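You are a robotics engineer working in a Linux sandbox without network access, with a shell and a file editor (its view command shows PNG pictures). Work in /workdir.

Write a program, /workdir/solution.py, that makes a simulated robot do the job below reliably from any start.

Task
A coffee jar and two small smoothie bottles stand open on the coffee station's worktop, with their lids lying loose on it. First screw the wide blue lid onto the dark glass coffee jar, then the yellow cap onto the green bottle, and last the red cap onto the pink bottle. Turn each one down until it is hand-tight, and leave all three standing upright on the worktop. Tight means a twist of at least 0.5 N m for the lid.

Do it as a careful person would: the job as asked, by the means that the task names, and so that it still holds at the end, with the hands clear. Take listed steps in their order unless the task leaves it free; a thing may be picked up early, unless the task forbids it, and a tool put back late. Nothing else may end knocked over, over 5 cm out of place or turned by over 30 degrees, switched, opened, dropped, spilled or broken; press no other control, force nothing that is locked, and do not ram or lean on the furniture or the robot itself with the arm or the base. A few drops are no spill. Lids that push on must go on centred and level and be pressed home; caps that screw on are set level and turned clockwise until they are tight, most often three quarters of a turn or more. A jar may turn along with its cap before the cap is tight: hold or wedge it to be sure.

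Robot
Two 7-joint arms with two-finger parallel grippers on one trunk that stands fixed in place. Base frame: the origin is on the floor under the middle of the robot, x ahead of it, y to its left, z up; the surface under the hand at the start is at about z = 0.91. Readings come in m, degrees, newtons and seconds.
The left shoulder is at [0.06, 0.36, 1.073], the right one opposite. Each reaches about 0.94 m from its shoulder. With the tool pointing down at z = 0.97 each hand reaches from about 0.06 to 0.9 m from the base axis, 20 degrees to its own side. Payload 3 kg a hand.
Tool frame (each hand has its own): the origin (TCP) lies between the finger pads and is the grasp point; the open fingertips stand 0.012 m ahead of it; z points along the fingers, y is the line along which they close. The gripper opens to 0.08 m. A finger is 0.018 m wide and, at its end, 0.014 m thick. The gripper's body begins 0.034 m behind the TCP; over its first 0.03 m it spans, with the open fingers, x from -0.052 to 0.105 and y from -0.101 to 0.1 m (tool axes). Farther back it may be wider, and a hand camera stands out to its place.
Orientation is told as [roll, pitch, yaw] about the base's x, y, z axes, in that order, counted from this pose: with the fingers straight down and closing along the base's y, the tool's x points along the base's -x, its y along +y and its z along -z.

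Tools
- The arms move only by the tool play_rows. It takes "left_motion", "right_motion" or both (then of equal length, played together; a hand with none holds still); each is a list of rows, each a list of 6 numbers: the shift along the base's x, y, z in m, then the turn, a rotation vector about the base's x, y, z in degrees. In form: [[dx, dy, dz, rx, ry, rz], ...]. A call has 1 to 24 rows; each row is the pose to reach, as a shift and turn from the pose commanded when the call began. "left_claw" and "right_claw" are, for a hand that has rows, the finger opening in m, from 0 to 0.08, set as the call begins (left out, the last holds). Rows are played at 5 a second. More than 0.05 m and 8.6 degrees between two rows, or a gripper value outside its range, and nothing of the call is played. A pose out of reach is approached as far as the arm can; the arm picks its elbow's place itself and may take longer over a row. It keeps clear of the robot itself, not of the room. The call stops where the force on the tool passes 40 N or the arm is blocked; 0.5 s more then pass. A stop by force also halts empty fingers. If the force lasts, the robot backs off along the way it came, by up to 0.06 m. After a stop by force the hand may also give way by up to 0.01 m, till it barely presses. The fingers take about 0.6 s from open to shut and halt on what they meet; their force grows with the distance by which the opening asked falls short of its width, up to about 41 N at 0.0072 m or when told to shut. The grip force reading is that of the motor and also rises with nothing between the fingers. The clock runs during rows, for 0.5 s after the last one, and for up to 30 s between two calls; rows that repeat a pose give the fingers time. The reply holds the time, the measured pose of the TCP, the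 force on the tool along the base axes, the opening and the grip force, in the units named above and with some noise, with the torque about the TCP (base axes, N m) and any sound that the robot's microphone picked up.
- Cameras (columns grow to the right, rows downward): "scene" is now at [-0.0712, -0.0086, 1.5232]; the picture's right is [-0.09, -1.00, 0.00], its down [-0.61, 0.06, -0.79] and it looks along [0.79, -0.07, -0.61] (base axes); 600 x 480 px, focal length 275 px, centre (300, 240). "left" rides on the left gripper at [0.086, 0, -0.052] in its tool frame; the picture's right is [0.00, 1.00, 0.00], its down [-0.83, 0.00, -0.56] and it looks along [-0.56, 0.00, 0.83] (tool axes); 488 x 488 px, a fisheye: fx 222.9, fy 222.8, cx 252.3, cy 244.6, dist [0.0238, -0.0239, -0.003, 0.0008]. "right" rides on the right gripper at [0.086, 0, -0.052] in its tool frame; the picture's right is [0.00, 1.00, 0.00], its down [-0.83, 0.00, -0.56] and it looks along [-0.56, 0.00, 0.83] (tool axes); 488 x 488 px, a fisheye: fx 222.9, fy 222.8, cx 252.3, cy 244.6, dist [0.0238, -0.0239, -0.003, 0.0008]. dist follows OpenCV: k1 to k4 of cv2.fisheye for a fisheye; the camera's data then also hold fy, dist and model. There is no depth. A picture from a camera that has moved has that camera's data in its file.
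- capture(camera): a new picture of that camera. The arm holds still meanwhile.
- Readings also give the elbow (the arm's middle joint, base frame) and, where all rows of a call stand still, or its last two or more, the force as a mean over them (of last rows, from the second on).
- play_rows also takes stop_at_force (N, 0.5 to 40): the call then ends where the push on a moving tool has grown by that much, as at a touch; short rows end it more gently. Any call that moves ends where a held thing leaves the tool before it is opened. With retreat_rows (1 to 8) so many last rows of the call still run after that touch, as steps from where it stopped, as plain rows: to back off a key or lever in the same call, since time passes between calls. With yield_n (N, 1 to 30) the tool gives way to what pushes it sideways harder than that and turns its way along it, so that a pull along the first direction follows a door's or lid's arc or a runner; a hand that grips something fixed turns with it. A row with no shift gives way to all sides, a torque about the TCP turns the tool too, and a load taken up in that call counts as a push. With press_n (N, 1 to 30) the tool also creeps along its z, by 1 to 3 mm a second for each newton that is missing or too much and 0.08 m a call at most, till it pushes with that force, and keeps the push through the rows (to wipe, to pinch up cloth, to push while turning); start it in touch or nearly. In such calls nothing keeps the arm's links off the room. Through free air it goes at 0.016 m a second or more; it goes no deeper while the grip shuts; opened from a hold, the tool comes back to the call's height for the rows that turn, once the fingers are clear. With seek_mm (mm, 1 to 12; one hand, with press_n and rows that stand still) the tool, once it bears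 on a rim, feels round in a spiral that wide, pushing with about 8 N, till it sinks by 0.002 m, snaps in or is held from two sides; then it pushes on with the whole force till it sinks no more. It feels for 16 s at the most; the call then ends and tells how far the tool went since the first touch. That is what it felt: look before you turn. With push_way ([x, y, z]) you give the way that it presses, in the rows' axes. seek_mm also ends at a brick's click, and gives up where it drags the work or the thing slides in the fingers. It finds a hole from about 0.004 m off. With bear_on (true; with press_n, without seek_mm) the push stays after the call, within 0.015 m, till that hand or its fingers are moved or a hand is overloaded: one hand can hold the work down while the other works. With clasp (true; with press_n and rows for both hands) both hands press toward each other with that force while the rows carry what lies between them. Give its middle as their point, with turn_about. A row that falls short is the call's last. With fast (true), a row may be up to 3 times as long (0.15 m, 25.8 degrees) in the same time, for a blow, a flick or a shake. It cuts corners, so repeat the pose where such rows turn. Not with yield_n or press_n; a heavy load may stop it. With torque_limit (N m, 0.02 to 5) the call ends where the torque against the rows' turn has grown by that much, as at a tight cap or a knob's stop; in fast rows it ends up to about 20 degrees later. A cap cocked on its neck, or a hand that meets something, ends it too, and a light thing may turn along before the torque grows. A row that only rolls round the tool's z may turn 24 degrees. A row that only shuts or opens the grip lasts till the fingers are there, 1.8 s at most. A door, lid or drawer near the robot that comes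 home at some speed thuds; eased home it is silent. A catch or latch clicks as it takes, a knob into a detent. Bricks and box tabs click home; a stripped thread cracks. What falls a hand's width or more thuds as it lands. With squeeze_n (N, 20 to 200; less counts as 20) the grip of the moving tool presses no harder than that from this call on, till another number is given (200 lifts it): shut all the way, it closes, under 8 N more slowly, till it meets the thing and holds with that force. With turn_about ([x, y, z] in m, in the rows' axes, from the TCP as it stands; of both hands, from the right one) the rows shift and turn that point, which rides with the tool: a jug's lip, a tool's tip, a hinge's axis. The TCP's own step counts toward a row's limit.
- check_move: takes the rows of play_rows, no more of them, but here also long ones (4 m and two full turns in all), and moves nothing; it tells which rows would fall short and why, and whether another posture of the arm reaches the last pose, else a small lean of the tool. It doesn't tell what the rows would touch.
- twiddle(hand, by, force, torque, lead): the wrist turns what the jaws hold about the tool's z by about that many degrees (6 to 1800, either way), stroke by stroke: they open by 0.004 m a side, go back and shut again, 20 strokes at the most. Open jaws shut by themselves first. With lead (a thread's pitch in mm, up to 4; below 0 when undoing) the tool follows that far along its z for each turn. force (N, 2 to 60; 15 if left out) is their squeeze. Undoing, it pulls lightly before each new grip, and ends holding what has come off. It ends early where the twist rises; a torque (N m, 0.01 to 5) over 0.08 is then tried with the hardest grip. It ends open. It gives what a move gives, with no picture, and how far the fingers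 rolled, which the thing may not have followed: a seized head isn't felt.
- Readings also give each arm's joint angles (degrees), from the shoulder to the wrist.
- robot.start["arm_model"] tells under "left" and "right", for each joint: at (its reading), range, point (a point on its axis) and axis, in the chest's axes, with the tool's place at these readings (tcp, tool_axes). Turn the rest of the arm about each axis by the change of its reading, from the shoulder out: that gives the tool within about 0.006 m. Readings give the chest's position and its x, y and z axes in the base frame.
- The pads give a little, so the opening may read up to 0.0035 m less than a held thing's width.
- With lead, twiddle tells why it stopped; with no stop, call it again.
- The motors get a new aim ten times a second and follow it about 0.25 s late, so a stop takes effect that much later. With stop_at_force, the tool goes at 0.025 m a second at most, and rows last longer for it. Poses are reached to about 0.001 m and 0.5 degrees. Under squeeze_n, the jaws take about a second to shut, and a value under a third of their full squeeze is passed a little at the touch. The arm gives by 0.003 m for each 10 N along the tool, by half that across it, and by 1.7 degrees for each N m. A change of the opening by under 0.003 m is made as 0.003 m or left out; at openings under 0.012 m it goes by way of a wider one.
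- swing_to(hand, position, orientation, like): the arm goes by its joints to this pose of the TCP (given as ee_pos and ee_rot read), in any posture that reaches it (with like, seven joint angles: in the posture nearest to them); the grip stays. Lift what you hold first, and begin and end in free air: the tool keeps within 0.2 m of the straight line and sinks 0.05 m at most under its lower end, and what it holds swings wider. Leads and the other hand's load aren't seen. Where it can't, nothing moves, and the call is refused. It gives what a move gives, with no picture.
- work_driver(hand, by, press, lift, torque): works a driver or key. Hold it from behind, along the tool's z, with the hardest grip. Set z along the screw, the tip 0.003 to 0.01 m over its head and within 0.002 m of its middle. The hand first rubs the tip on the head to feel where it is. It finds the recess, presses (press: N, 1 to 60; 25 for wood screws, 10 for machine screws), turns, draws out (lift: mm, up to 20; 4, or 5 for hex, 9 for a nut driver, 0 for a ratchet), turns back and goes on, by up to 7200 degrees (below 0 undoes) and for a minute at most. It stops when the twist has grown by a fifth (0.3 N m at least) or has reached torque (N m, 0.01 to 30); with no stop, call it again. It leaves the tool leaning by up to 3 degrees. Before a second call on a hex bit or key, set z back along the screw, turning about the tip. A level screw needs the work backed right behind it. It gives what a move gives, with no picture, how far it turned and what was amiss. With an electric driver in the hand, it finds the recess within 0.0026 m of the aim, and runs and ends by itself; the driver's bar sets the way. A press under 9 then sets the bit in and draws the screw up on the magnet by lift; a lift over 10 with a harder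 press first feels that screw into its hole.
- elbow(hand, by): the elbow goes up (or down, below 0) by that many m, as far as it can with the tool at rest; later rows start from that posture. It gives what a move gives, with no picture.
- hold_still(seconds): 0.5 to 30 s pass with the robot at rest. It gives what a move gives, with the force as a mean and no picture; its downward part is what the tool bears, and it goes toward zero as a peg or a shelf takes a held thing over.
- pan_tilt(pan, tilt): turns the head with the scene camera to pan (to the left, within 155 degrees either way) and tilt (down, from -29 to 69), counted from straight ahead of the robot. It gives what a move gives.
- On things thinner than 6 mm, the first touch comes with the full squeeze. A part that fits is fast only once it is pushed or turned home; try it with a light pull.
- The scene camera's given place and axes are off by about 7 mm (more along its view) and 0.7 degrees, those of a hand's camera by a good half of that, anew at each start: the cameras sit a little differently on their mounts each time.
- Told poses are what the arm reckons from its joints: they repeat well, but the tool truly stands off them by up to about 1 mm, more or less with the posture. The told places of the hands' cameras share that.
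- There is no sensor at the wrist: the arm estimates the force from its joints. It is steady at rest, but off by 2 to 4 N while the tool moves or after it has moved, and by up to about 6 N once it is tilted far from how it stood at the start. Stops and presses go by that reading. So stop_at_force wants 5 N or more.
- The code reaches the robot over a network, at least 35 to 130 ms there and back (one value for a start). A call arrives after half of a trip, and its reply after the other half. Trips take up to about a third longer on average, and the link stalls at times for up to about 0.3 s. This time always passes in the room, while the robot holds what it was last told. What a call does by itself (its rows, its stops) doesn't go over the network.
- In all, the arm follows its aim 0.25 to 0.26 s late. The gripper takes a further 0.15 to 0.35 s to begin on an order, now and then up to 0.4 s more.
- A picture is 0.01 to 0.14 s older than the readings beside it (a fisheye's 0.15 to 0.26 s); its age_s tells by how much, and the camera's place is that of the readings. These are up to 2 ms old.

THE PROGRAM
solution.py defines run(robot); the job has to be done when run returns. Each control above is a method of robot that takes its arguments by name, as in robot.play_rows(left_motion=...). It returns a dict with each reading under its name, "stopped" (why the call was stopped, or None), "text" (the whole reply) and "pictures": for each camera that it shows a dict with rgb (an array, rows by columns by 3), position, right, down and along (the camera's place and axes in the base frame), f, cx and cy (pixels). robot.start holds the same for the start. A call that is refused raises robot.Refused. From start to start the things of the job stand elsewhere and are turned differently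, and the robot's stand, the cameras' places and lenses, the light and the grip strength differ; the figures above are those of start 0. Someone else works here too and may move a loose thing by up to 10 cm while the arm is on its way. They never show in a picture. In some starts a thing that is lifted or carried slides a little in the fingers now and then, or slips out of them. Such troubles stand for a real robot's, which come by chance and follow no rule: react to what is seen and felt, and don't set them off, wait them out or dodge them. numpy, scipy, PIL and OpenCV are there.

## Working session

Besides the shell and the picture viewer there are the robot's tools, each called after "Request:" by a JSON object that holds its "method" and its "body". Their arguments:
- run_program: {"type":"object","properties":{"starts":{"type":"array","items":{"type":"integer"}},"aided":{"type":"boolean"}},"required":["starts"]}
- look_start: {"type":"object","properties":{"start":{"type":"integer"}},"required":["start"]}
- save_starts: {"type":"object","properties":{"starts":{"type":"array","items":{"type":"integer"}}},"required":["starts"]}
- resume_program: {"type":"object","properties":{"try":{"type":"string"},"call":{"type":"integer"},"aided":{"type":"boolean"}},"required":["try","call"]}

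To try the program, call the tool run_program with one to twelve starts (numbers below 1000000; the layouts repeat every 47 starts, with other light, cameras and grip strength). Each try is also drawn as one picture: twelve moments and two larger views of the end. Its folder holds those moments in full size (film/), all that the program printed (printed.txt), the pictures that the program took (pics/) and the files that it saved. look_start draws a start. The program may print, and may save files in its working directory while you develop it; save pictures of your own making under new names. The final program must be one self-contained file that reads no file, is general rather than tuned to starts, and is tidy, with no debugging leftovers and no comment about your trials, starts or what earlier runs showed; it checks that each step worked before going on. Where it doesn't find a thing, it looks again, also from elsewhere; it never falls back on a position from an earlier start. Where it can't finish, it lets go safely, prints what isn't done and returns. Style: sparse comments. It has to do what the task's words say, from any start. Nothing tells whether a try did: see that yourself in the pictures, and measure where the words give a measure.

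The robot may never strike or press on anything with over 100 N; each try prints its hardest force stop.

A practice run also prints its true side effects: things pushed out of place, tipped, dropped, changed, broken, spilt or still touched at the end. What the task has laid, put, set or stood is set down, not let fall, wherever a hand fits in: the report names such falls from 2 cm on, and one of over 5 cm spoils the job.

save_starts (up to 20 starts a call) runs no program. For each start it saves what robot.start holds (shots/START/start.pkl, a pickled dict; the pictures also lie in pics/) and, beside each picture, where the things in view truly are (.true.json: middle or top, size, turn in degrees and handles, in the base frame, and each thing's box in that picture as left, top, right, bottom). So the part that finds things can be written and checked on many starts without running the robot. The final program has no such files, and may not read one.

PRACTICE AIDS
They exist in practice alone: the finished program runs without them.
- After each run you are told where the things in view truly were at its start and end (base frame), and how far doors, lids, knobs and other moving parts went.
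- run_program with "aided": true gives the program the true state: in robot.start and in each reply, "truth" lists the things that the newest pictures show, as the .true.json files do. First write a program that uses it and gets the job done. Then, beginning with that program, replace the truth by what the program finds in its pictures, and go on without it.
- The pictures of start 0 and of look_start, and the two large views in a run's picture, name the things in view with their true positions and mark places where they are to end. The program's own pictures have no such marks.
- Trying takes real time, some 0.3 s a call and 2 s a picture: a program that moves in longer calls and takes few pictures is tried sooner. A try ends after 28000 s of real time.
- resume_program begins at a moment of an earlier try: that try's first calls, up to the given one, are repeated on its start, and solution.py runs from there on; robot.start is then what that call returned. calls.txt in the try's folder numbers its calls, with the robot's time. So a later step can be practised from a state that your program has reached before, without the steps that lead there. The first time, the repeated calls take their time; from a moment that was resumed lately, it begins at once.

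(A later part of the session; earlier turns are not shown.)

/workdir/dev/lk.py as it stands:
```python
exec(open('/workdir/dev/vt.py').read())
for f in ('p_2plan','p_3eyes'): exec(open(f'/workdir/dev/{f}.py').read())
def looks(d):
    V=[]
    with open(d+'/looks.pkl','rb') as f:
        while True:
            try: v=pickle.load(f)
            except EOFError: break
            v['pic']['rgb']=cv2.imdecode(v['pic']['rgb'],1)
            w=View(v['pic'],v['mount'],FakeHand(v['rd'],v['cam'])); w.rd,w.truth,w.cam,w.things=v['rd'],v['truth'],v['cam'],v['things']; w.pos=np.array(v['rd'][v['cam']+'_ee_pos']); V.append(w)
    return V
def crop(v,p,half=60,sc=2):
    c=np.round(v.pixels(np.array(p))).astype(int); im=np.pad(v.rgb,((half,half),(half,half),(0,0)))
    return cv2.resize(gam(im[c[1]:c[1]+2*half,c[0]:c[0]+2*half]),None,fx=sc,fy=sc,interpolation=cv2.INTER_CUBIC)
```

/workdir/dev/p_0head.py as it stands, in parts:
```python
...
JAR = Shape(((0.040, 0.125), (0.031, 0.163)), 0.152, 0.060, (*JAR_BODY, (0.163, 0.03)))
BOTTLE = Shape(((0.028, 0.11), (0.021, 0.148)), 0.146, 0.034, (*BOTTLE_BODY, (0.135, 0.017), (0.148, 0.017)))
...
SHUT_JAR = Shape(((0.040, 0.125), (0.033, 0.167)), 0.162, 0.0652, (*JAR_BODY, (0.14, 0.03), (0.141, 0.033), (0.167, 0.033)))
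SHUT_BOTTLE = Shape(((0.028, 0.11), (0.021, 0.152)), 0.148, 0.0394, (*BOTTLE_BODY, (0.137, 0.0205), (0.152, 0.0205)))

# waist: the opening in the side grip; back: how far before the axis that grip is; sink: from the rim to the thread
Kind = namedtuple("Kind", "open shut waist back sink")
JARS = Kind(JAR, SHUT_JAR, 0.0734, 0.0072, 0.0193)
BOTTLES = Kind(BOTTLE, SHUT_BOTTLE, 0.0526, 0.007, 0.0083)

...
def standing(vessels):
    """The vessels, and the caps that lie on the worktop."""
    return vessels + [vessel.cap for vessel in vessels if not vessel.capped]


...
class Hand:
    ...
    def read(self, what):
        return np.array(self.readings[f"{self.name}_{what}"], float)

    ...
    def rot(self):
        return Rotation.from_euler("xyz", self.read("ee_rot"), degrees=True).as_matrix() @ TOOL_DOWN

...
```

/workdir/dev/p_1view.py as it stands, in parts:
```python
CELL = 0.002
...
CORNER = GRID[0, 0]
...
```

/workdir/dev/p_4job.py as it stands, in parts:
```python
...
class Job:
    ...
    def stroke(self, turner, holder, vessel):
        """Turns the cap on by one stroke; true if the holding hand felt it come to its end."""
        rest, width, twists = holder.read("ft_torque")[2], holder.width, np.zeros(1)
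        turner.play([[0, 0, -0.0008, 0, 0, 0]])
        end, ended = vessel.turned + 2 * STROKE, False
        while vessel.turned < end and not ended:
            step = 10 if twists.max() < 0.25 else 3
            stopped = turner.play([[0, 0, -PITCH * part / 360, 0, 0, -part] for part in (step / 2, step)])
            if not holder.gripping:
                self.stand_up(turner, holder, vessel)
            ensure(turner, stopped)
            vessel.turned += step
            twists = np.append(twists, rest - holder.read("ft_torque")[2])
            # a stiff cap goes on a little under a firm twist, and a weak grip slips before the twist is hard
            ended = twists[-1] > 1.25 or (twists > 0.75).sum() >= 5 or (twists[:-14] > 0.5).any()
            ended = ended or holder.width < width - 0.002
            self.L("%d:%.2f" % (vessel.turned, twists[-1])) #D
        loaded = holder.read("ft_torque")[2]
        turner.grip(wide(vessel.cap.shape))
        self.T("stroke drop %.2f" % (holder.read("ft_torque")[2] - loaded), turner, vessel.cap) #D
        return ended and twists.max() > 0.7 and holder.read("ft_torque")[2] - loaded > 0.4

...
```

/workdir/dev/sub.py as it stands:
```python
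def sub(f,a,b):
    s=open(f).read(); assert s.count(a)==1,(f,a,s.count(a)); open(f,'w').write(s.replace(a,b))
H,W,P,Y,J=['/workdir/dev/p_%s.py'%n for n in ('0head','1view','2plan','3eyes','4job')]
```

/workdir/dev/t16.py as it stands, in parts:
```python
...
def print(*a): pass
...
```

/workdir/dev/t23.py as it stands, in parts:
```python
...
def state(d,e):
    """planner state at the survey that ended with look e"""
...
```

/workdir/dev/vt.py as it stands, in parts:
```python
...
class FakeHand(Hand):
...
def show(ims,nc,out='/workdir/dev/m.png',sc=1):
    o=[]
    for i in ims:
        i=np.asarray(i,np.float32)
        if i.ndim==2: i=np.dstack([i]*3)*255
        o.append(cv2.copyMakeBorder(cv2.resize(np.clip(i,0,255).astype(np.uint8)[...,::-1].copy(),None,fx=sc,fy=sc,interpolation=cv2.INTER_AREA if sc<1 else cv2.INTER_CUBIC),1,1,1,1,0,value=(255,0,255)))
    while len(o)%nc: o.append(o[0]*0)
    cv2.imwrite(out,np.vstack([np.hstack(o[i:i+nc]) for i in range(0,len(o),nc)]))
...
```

```bash
cd /workdir && python - <<'E'
exec(open('dev/sub.py').read())
sub(H,'''# waist: the opening in the side grip; back: how far before the axis that grip is; sink: from the rim to the thread
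Kind = namedtuple("Kind", "open shut waist back sink")
JARS = Kind(JAR, SHUT_JAR, 0.0734, 0.0072, 0.0193)
BOTTLES = Kind(BOTTLE, SHUT_BOTTLE, 0.0526, 0.007, 0.0083)''','''# waist: the opening in the side grip; back: how far before the axis that grip is; sink: from the rim to the thread;
# firm: for how many steps the cap is turned on under a firm twist
Kind = namedtuple("Kind", "open shut waist back sink firm")
JARS = Kind(JAR, SHUT_JAR, 0.0734, 0.0072, 0.0193, 5)
BOTTLES = Kind(BOTTLE, SHUT_BOTTLE, 0.0526, 0.007, 0.0083, 8)''')
sub(J,"(twists > 0.75).sum() >= 5","(twists > 0.75).sum() >= vessel.kind.firm")
E
grep -n "plan\|took\|carried p\|Looking" runs/053_start47/log.txt | sed 's/:[-0-9. ]* \([0-9]* [lr] [a-z]* carr\)/: \1/' | head -16 | cut -c1-150; cat > /tmp/v6.py <<'E'
exec(open('/workdir/dev/t23.py').read().split("if __na"+"me__")[0])
H,Vs,C,V=state('053_start47',9)
hull=C.hull(standing(Vs))
im=cv2.applyColorMap(np.uint8(np.sqrt(hull/0.3)*255),cv2.COLORMAP_VIRIDIS)[...,::-1].copy()
im=cv2.resize(im,None,fx=2,fy=2,interpolation=cv2.INTER_NEAREST)
def px(p): c=(np.array(p[:2])-CORNER)/CELL*2; return (int(c[1]),int(c[0]))
v=V[26]
for n,s,xy in v.things: cv2.circle(im,px(xy),int(s[0][0][0]/CELL*2),(255,60,60),1)
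h=FakeHand(v.rd,v.cam); print(v.cam,h.pos,h.read('ee_rot'),h.read('joint angles'),h.read('elbow'))
cv2.polylines(im,[np.array([px(h.pos+h.rot@[x,y,-.034]) for x,y in ((-.052,-.1),(-.052,.1),(.105,.1),(.105,-.1))])],True,(255,255,255))
show([im[120:608,450:938][::-1,::-1],gam(v.rgb)],2)
E
python /tmp/v6.py; grep " 4[6-9][0-9]\.[0-9] s" runs/053_start47/calls.txt | tr '\n' ';'
```

```text
7:   plan coffee jar 212.0 ('green bottle', array([0.764, 0.16]))
9:  80 l gre took p[554.3 38 1055.6] F[0.7 -0.5 1.7] w33.2/43 s[-1.3 0 -71.6] y180 t0
10: 120 l gre carried p[763.9 159.6 1055.7] F[0.1 0.7 0.3] w62.4/0 s[-0.9 -0.6 -71.7] y180 t0
11:   plan coffee jar 37.0 None
13: 140 r cof took p[716.9 -236.7 1061.5] F[-0.8 1.8 0.3] w59.6/42 c[0.1 -0.3 -69.5] y-89 t0
14: 176 r cof carried p[579.5 -12.3 1061.4] F[0.2 0.9 0.6] w79.6/0 c[2.5 0.3 -70.4] y-89 t0
15:   plan coffee jar -7.0 None
20: 215 r blu took p[591.2 -219.7 923.3] F[-0.8 1.6 -1.8] w65.6/22 l[-1.2 0.7 -0.3] y90 t0
40:   plan green bottle 206.0 ('coffee jar', array([0.712, -0.224]))
42: 417 r cof took p[580.8 -11 1072.1] F[-1.3 1.3 -2.4] w64.0/43 c[0.2 -1 -80.1] y-90 t0 l[1.2 -1 -8.1] y-151 t0
43: 452 r cof carried p[711.5 -223.7 1071.7] F[0 0.3 0.3] w80.0/0 c[0.5 -3.3 -80.7] y-91 t0 l[0.5 -3.3 -8.7] y-151 t0
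44:   plan green bottle 33.0 None
46:Looking again: the fingers did not get down round the green bottle
52:   plan green bottle 104.0 None
54: 536 l gre took p[764.5 159.6 1056.3] F[-0.1 0.5 3] w33.6/43 s[-1.5 -0.6 -72.3] y180 t0
55: 563 l gre carried p[575.7 183.8 1055.2] F[-0.2 -2.3 2] w61.6/0 s[-0.7 0.2 -71.2] y180 t0
left [0.7629 0.1596 1.1198] [ 0.   0.1 44.9] [14.2 36.2  2.8 59.  -1.6 84.9 61.5] [0.3041 0.2941 1.279 ]
360 461.9 s play_rows;361 463.0 s hold_still;362 463.0 s capture;363 465.5 s play_rows;364 466.7 s play_rows;365 468.2 s play_rows;366 472.3 s play_rows;367 475.6 s play_rows;368 476.7 s hold_still;369 476.7 s capture;370 478.4 s play_rows;371 479.5 s hold_still;372 479.5 s capture;373 484.3 s play_rows;374 485.3 s hold_still;375 485.3 s capture;376 487.5 s play_rows;377 488.5 s hold_still;378 488.6 s capture;379 490.9 s play_rows;380 491.9 s hold_still;381 491.9 s capture;382 493.3 s play_rows;383 495.9 s play_rows;384 496.9 s hold_still;385 496.9 s capture;386 498.3 s play_rows;387 499.4 s hold_still;388 499.4 s capture;
```

View /workdir/dev/m.png

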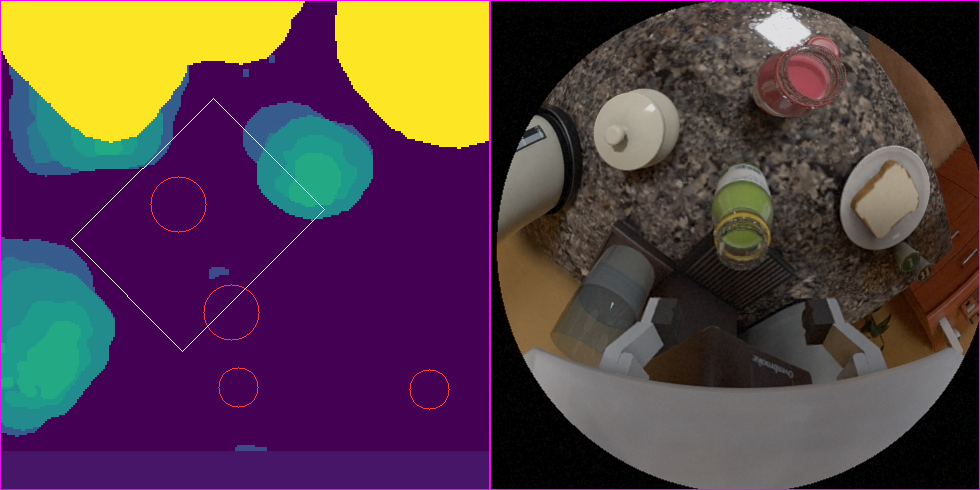

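```bash
cd /workdir; ls; ls dev; wc -l dev/p_*.py solution.py
```

```text
dev
pics
runs
shots
solution.py
start0
base.py
build.py
cam.py
cyc.py
d_log.py
d_trutheyes.py
delta.py
drops.py
e1.py
e2.py
e3.py
e4.py
e5.py
e6.py
ikt.py
lay.py
lk.py
log.py
m.png
m2.png
mont.py
mont2.py
o1.txt
o2.txt
old_p4.py
old_p4b.py
p_0head.py
p_1view.py
p_2plan.py
p_3eyes.py
p_4job.py
plan.py
show.py
sub.py
t1.py
t10.py
t11.py
t12.py
t13.py
t14.py
t15.py
t16.py
t17.py
t18.py
t19.py
t2.py
t20.py
t21.py
t22.py
t23.py
t3.py
t4.py
t5.py
t6.py
t7.py
t8.py
t9.py
tail.sh
top.py
top2.py
truthmap.py
vt.py
x1.py
x10.py
x11.py
x12.py
x13.py
x14.py
x15.py
x2.py
x3.py
x4.py
x5.py
x6.py
x7.py
x8.py
x9.py
   277 dev/p_0head.py
   130 dev/p_1view.py
   293 dev/p_2plan.py
   283 dev/p_3eyes.py
   407 dev/p_4job.py
  1432 solution.py
  2822 total
```

```bash
cd /workdir; cat dev/p_0head.py dev/p_1view.py
```

```text
"""Screws the lid onto the coffee jar and the caps onto the two smoothie bottles.

Each vessel is brought to a clear spot near the worktop's front edge. There one hand sets the cap
on and turns it, while the other holds the vessel from the side and feels the twist. In the end the
vessels are put back where they stood.
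"""
import copy
import itertools
import warnings
from collections import namedtuple

import cv2
import numpy as np
from scipy import sparse
from scipy.optimize import least_squares
from scipy.sparse.csgraph import dijkstra
from scipy.spatial.transform import Rotation

TOP = 0.91
OPEN = 0.08
SIDE = {"left": 1, "right": -1}
TOOL_DOWN = np.diag([-1.0, 1.0, -1.0])
UP = np.array([0.0, 0.0, 1.0])

# tiers: stacked cylinders (radius, top); grip: height of a grip from above; width: the opening there;
# profile: (height, radius) from the bottom up. No grip puts a cap's top in the slot behind the pads, where it would wedge.
Shape = namedtuple("Shape", "tiers grip width profile")
JAR_BODY = ((0, 0.033), (0.006, 0.0365), (0.062, 0.0367), (0.085, 0.04), (0.11, 0.04), (0.131, 0.03))
BOTTLE_BODY = ((0, 0.025), (0.004, 0.028), (0.085, 0.028), (0.12, 0.018), (0.126, 0.017), (0.127, 0.02), (0.134, 0.02))
JAR = Shape(((0.040, 0.125), (0.031, 0.163)), 0.152, 0.060, (*JAR_BODY, (0.163, 0.03)))
BOTTLE = Shape(((0.028, 0.11), (0.021, 0.148)), 0.146, 0.034, (*BOTTLE_BODY, (0.135, 0.017), (0.148, 0.017)))
LID = Shape(((0.033, 0.026),), 0.0138, 0.0652, ((0, 0.033), (0.026, 0.033)))
CAP = Shape(((0.0205, 0.015),), 0.0138, 0.0394, ((0, 0.0205), (0.015, 0.0205)))
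SHUT_JAR = Shape(((0.040, 0.125), (0.033, 0.167)), 0.162, 0.0652, (*JAR_BODY, (0.14, 0.03), (0.141, 0.033), (0.167, 0.033)))
SHUT_BOTTLE = Shape(((0.028, 0.11), (0.021, 0.152)), 0.148, 0.0394, (*BOTTLE_BODY, (0.137, 0.0205), (0.152, 0.0205)))

# waist: the opening in the side grip; back: how far before the axis that grip is; sink: from the rim to the thread;
# firm: for how many steps the cap is turned on under a firm twist
Kind = namedtuple("Kind", "open shut waist back sink firm")
JARS = Kind(JAR, SHUT_JAR, 0.0734, 0.0072, 0.0193, 5)
BOTTLES = Kind(BOTTLE, SHUT_BOTTLE, 0.0526, 0.007, 0.0083, 8)

# hue: in degrees, give or take spread; saturation: at least; brightness: at most, as a share of the worktop's
Tint = namedtuple("Tint", "hue spread saturation brightness")
DARK, GREEN, PINK = Tint(15, 16, 0.22, 0.68), Tint(75, 20, 0.4, 99), Tint(-4, 11, 0.4, 99)
BLUE, YELLOW, RED = Tint(220, 15, 0.4, 99), Tint(44, 10, 0.65, 99), Tint(2, 8, 0.65, 99)

HOLD_HEIGHT = 0.062
HOLDING_POSTURE = (25, 10, 22, 130, -125, 65, -30)
RESTING_POSTURE = (30, -10, 10, 110, 0, 80, 0)


class Setback(Exception):
    """A step did not work; the job goes on from a fresh look."""


class Stuck(Exception):
    """A hand cannot be taken away without harm."""


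class Thing:
    def __init__(self, name, shape, tint):
        self.name, self.shape, self.tint, self.xy, self.home = name, shape, tint, None, None

    def at(self, xy):
        """A copy that stands there."""
        other = copy.copy(self)
        other.xy = xy
        return other

    @property
    def radius(self):
        return self.shape.tiers[0][0]

    @property
    def height(self):
        return self.shape.tiers[-1][1]


class Cap(Thing):
    upside_down = fallen = False


class Vessel(Thing):
    def __init__(self, name, kind, tint, cap):
        super().__init__(name, kind.open, tint)
        self.kind, self.cap, self.turned, self.tight = kind, cap, 0, False

    @property
    def capped(self):
        return self.shape is self.kind.shut


def standing(vessels):
    """The vessels, and the caps that lie on the worktop."""
    return vessels + [vessel.cap for vessel in vessels if not vessel.capped]


def turn(vector):
    return cv2.Rodrigues(np.radians(np.asarray(vector, float)))[0]


def turn_between(start, end):
    return np.degrees(Rotation.from_matrix(end @ start.T).as_rotvec())


def downward(yaw, lean=0.0):
    """Fingers down; with lean they point that far away from the camera's side."""
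    return turn([0, 0, yaw]) @ turn([0, -lean, 0]) @ TOOL_DOWN


def level(heading):
    """Fingers level along the heading, camera on top."""
    return downward(heading, 90) @ turn([0, 0, 180])


def unit(degrees):
    return np.stack([np.cos(np.radians(degrees)), np.sin(np.radians(degrees))], axis=-1)


def norm(vectors):
    return np.linalg.norm(vectors, axis=-1)


def above(xy, height):
    """Points at that height over the worktop."""
    xy = np.asarray(xy, float)
    return np.concatenate([xy, np.broadcast_to(TOP + height, xy.shape[:-1])[..., None]], axis=-1)


def spanned(*ends):
    """Points on the edges of a convex body with rectangular ends (x from, x to, y from, y to, z)."""
    corners = np.array([(x, y, end[4]) for end in ends for x in end[:2] for y in end[2:4]])
    a, b = np.triu_indices(len(corners), 1)
    return np.linspace(corners[a], corners[b], 24).reshape(-1, 3)


def gripper(opening):
    """The gripper as convex parts in the tool frame."""
    inner = opening / 2
    finger = spanned((-0.009, 0.009, inner, inner + 0.014, 0.012), (-0.012, 0.012, inner, inner + 0.045, -0.034))
    body = spanned((-0.052, 0.105, -0.101, 0.101, -0.034), (-0.052, 0.105, -0.101, 0.101, -0.13))
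    return [body, finger, finger * [1, -1, 1]]


class Chain:
    """Kinematics of one arm."""

    def __init__(self, start, name):
        model = start["arm_model"][name]
        chest = np.array(start["chest axes"], float).T
        origin = np.array(start["chest position"], float)
        self.zero = np.array(model["at"], float)
        self.limits = np.array(model["range"], float)
        self.points = np.array(model["point"]) @ chest.T + origin
        self.axes = np.array(model["axis"]) @ chest.T
        self.axes /= norm(self.axes)[:, None]
        self.tcp = chest @ model["tcp"] + origin
        self.tool = chest @ np.array(model["tool_axes"]).T
        self.shoulder = self.points[0]

    def forward(self, joints):
        rot, shift, points, axes = np.eye(3), np.zeros(3), [], []
        for point, axis, angle in zip(self.points, self.axes, joints - self.zero):
            point, axis = rot @ point + shift, rot @ axis
            step = turn(axis * angle)
            rot, shift = step @ rot, step @ (shift - point) + point
            points.append(point)
            axes.append(axis)
        return rot @ self.tcp + shift, rot @ self.tool, np.array(points), np.array(axes)

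    def inverse(self, pos, rot, seed, margin=8):
        joints = np.array(seed, float)
        for _ in range(80):
            tcp, tool, points, axes = self.forward(joints)
            error = np.r_[pos - tcp, 0.3 * cv2.Rodrigues(rot @ tool.T)[0].ravel()]
            if norm(error) < 5e-4:
                return joints
            jac = np.vstack([np.cross(axes, tcp - points).T, 0.3 * axes.T])
            step = np.degrees(jac.T @ np.linalg.solve(jac @ jac.T + 4e-4 * np.eye(6), error))
            joints = np.clip(joints + step * min(1, 15 / np.abs(step).max()),
                             self.limits[:, 0] + margin, self.limits[:, 1] - margin)
        return None

    def slack(self, pos, rot):
        """How much farther the arm could stretch with the tool at these places."""
        to_flange = pos - 0.207 * rot[:, 2] - self.shoulder
        along = to_flange @ rot[:, 2]
        across = np.sqrt(np.maximum(norm(to_flange) ** 2 - along ** 2, 0))
        return 0.718 - np.hypot(along, across - 0.088)


class Hand:
    """One arm with its gripper; the readings are shared by both."""

    def __init__(self, robot, readings, name):
        self.robot, self.readings, self.name = robot, readings, name
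        self.side, self.claw, self.load = SIDE[name], OPEN, None
        self.chain, self.rest = Chain(robot.start, name), above([0.45, 0.45 * self.side], 0.34)

    def read(self, what):
        return np.array(self.readings[f"{self.name}_{what}"], float)

    @property
    def pos(self):
        return self.read("ee_pos")

    @property
    def rot(self):
        return Rotation.from_euler("xyz", self.read("ee_rot"), degrees=True).as_matrix() @ TOOL_DOWN

    @property
    def width(self):
        return float(self.read("gripper_width"))

    @property
    def gripping(self):
        return self.claw == 0 and self.width > 0.02

    def play(self, rows, claw=None, **options):
        options[f"{self.name}_motion"] = np.asarray(rows, float).tolist()
        if claw is not None:
            self.claw = options[f"{self.name}_claw"] = float(claw)
        self.readings.update(self.robot.play_rows(**options))
        return self.readings["stopped"]

    def follow(self, poses, step=0.035, claw=None, **options):
        """Goes through the poses on straight lines; returns why it was stopped, if it was."""
        rows, (pos, rot) = [], (self.pos, self.rot)
        for goal, attitude in poses:
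            twist = turn_between(rot, attitude)
            count = max(1, int(np.ceil(max(norm(goal - pos) / step, norm(twist) / 7.5))))
            rows += [(pos + (goal - pos) * k / count, turn(twist * k / count) @ rot) for k in range(1, count + 1)]
            pos, rot = goal, attitude
        for part in np.array_split(np.arange(len(rows)), int(np.ceil(len(rows) / 22))):
            pos, rot, (goal, attitude) = self.pos, self.rot, rows[part[-1]]
            stopped = self.play([np.r_[rows[k][0] - pos, turn_between(rot, rows[k][1])] for k in part], claw, **options)
            if stopped:
                return stopped
            if norm(goal - self.pos) > 0.008 or norm(turn_between(self.rot, attitude)) > 4:
                return "the arm fell short"
        return None

    def go(self, pos, rot=None, **options):
        return self.follow([(np.asarray(pos, float), self.rot if rot is None else rot)], **options)

    def feel(self, pos, rot=None, step=0.005, force=7):
        """A slow move that ends at a touch."""
        return self.go(pos, rot, step=step, stop_at_force=force)

    def settle(self, pos, rot):
        for _ in range(4):
            if norm(pos - self.pos) < 0.0004 and norm(turn_between(self.rot, rot)) < 0.3:
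                break
            self.go(pos, rot)

    def grip(self, opening, **options):
        if self.play(np.zeros((4, 6)), opening, **options):
            self.play(np.zeros((4, 6)), opening, **options)
        return self.width

    def swing(self, pos, rot, seed):
        joints = self.chain.inverse(pos, rot, seed)
        if joints is None:
            raise Setback(f"the {self.name} arm has no posture for its next pose")
        with warnings.catch_warnings():
            warnings.simplefilter("ignore")
            angles = Rotation.from_matrix(rot @ TOOL_DOWN).as_euler("xyz", degrees=True)
        self.readings.update(self.robot.swing_to(hand=self.name, position=pos.tolist(), orientation=angles.tolist(),
                                                 like=joints.tolist()))
        return self.readings["stopped"]

    def relax(self):
        """At the resting place, undoes the drift of the shoulder that long moves leave behind."""
        usual = self.chain.inverse(self.rest, TOOL_DOWN, RESTING_POSTURE)
        if abs(self.read("joint angles") - usual).max() > 30:
            self.swing(self.rest, TOOL_DOWN, RESTING_POSTURE)


CELL = 0.002
GRID_X, GRID_Y = np.meshgrid(np.arange(0.36, 1.1, CELL), np.arange(-0.6, 0.6, CELL), indexing="ij")
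GRID = np.dstack([GRID_X, GRID_Y])
CORNER = GRID[0, 0]


def blur(image, sigma):
    return cv2.GaussianBlur(np.asarray(image, np.float32), (0, 0), sigma)


def pick(image, column, row, outside=0.0):
    """Samples an image at fractional pixels, given in arrays of any shape."""
    flat = [np.asarray(a, np.float32).reshape(-1, a.shape[-1]) for a in (column, row)]
    values = cv2.remap(image, *flat, cv2.INTER_LINEAR, borderMode=cv2.BORDER_CONSTANT, borderValue=outside)
    return values.reshape(column.shape + image.shape[2:])


def on_map(layer, xy, outside=0.0):
    cells = (np.atleast_2d(xy) - CORNER) / CELL
    return pick(np.asarray(layer, np.float32), cells[..., 1], cells[..., 0], outside)


def likeness(a, b, sigma=3.0):
    """Local correlation of two grain images."""
    return blur(a * b, sigma) / np.sqrt((blur(a * a, sigma) + 4e-4) * (blur(b * b, sigma) + 4e-4))


class View:
    """A picture of a hand camera. The mount holds that camera's six corrections."""

    def __init__(self, picture, mount, hand):
        self.data, self.mount = picture, mount
        self.rgb = np.asarray(picture["rgb"], np.float32)
        self.told = np.array([picture["right"], picture["down"], picture["along"]], float)
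        self.lens = np.array([picture["f"], picture["fy"]], float)
        self.centre = np.array([picture["cx"], picture["cy"]], float)
        rows, columns = np.indices(self.rgb.shape[:2])
        self.clear = (np.hypot(columns - self.centre[0], rows - self.centre[1]) < 0.485 * len(rows)).astype(np.float32)
        palm = np.column_stack(self.pixels(hand.pos + [[0.036, y, -0.034] for y in np.linspace(-0.3, 0.3, 99)] @ hand.rot.T))
        self.clear[rows > np.interp(columns, *palm.T)] = 0
        inner = hand.width / 2 - 0.003
        for side in (1, -1):
            finger = spanned((-0.013, 0.013, inner, inner + 0.022, 0.015), (-0.016, 0.02, inner, inner + 0.05, -0.034))
            self.clear *= 1 - self.cover(hand.pos + finger * [1, side, 1] @ hand.rot.T)
        if hand.gripping:
            ring = (hand.width / 2 + 0.004) * unit(np.arange(0, 360, 20))
            self.clear *= 1 - self.cover(hand.pos + np.array([np.c_[ring, np.full(18, z)] for z in (-0.012, 0.022)]) @ hand.rot.T)

    def pose(self, mount=None):
        mount = self.mount if mount is None else mount
        return self.data["position"] + mount[3:] @ self.told, turn(mount[:3]) @ self.told

    @property
    def eye(self):
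        return self.pose()[0]

    def bend(self, angle):
        return angle * np.polyval([*self.data["dist"][::-1], 1], angle * angle)

    def pixels(self, points):
        eye, axes = self.pose()
        local = (points - eye) @ axes.T
        radius = np.hypot(local[..., 0], local[..., 1]) + 1e-9
        angle = np.arctan2(radius, local[..., 2])
        scale = np.where(angle < 1.4, self.bend(angle), angle) / radius
        return (self.centre[0] + self.lens[0] * scale * local[..., 0],
                self.centre[1] + self.lens[1] * scale * local[..., 1])

    def sample(self, image, points):
        return pick(image, *self.pixels(points))

    def cover(self, points):
        """The pixels of the convex body spanned by the points."""
        corners = np.round(np.column_stack(self.pixels(points.reshape(-1, 3)))).astype(np.int32)
        return cv2.fillConvexPoly(np.zeros(self.rgb.shape[:2], np.float32), cv2.convexHull(corners), 1.0)

    def grain(self):
        """The picture laid onto the worktop's plane: its fine texture, and where that counts."""
        points, height = above(GRID, 0), self.eye[2] - TOP
        columns, rows = self.pixels(points)
        grey = np.log(pick(blur(self.rgb.mean(axis=2), float(np.clip(0.16 / height, 0.5, 1.5))), columns, rows) + 8)
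        valid = (pick(self.clear, columns, rows) > 0.99) & (norm(points - self.eye) ** 2 < 1.25 * height)
        fine, coarse = (blur(grey * valid, sigma) / (blur(valid, sigma) + 1e-6) for sigma in (0.9, 2.8))
        return np.clip(fine - coarse, -0.1, 0.1) * valid, valid


def match_patches(a, b, search):
    """Map places of the patches of a, and where each is found in b."""
    half, pairs = 10, []
    both = cv2.erode((a[1] & b[1]).astype(np.uint8), np.ones((2 * half + 1,) * 2, np.uint8))
    edge = half + search
    for i in range(edge, len(both) - edge, 18):
        for j in edge + 18 * np.flatnonzero(both[i, edge:-edge:18]):
            patch = a[0][i - half:i + half + 1, j - half:j + half + 1]
            if cv2.cornerMinEigenVal(patch, 15)[half, half] < 1e-4:
                continue
            fit = cv2.matchTemplate(b[0][i - edge:i + edge + 1, j - edge:j + edge + 1], patch, cv2.TM_CCOEFF_NORMED)
            _, best, _, (v, u) = cv2.minMaxLoc(fit)
            if best > 0.7 and 0 < u < 2 * search and 0 < v < 2 * search:
                lines = fit[u - 1:u + 2, v], fit[u, v - 1:v + 2]
                fine = [0.5 * (low - high) / (low + high - 2 * mid - 1e-9) for low, mid, high in lines]
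                pairs.append([GRID[i, j], GRID[i, j] + CELL * (np.array([u, v]) - search + fine)])
    return np.array(pairs).reshape(-1, 2, 2)


def calibrate(views, mounts):
    """Corrects the two mounts in place so that all views agree on the worktop."""
    owners = [int(view.mount is mounts[1]) for view in views]
    for search, scale in ((10, 0.003), (3, 0.0008)):
        grains, rays, seen_by = [view.grain() for view in views], [], []
        for both in itertools.combinations(range(len(views)), 2):
            pairs = above(match_patches(grains[both[0]], grains[both[1]], search), 0)
            rays.append(np.stack([(pairs[:, k] - views[n].eye) @ views[n].pose()[1].T for k, n in enumerate(both)], axis=1))
            seen_by.append(np.tile(both, (len(pairs), 1)))
        rays, seen_by = np.concatenate(rays), np.concatenate(seen_by)
        if len(rays) < 100:
            raise Setback("the pictures show too little of the worktop")

        def misfit(x):
            poses = [view.pose(x.reshape(2, 6)[k]) for view, k in zip(views, owners)]
            eyes, axes = (np.array(part)[seen_by] for part in zip(*poses))
            ways = np.einsum("nki,nkij->nkj", rays, axes)
            hits = eyes[..., :2] + ways[..., :2] * ((TOP - eyes[..., 2]) / ways[..., 2])[..., None]
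            return np.r_[(hits[:, 0] - hits[:, 1]).ravel() / scale, x / spread]

        spread = np.tile(np.repeat([1, 0.01], 3), 2)
        mounts[0][:], mounts[1][:] = least_squares(misfit, np.ravel(mounts), loss="cauchy", x_scale=spread, max_nfev=25).x.reshape(2, 6)
    calibrate.res = misfit(np.ravel(mounts))[:-12] * scale #D
```

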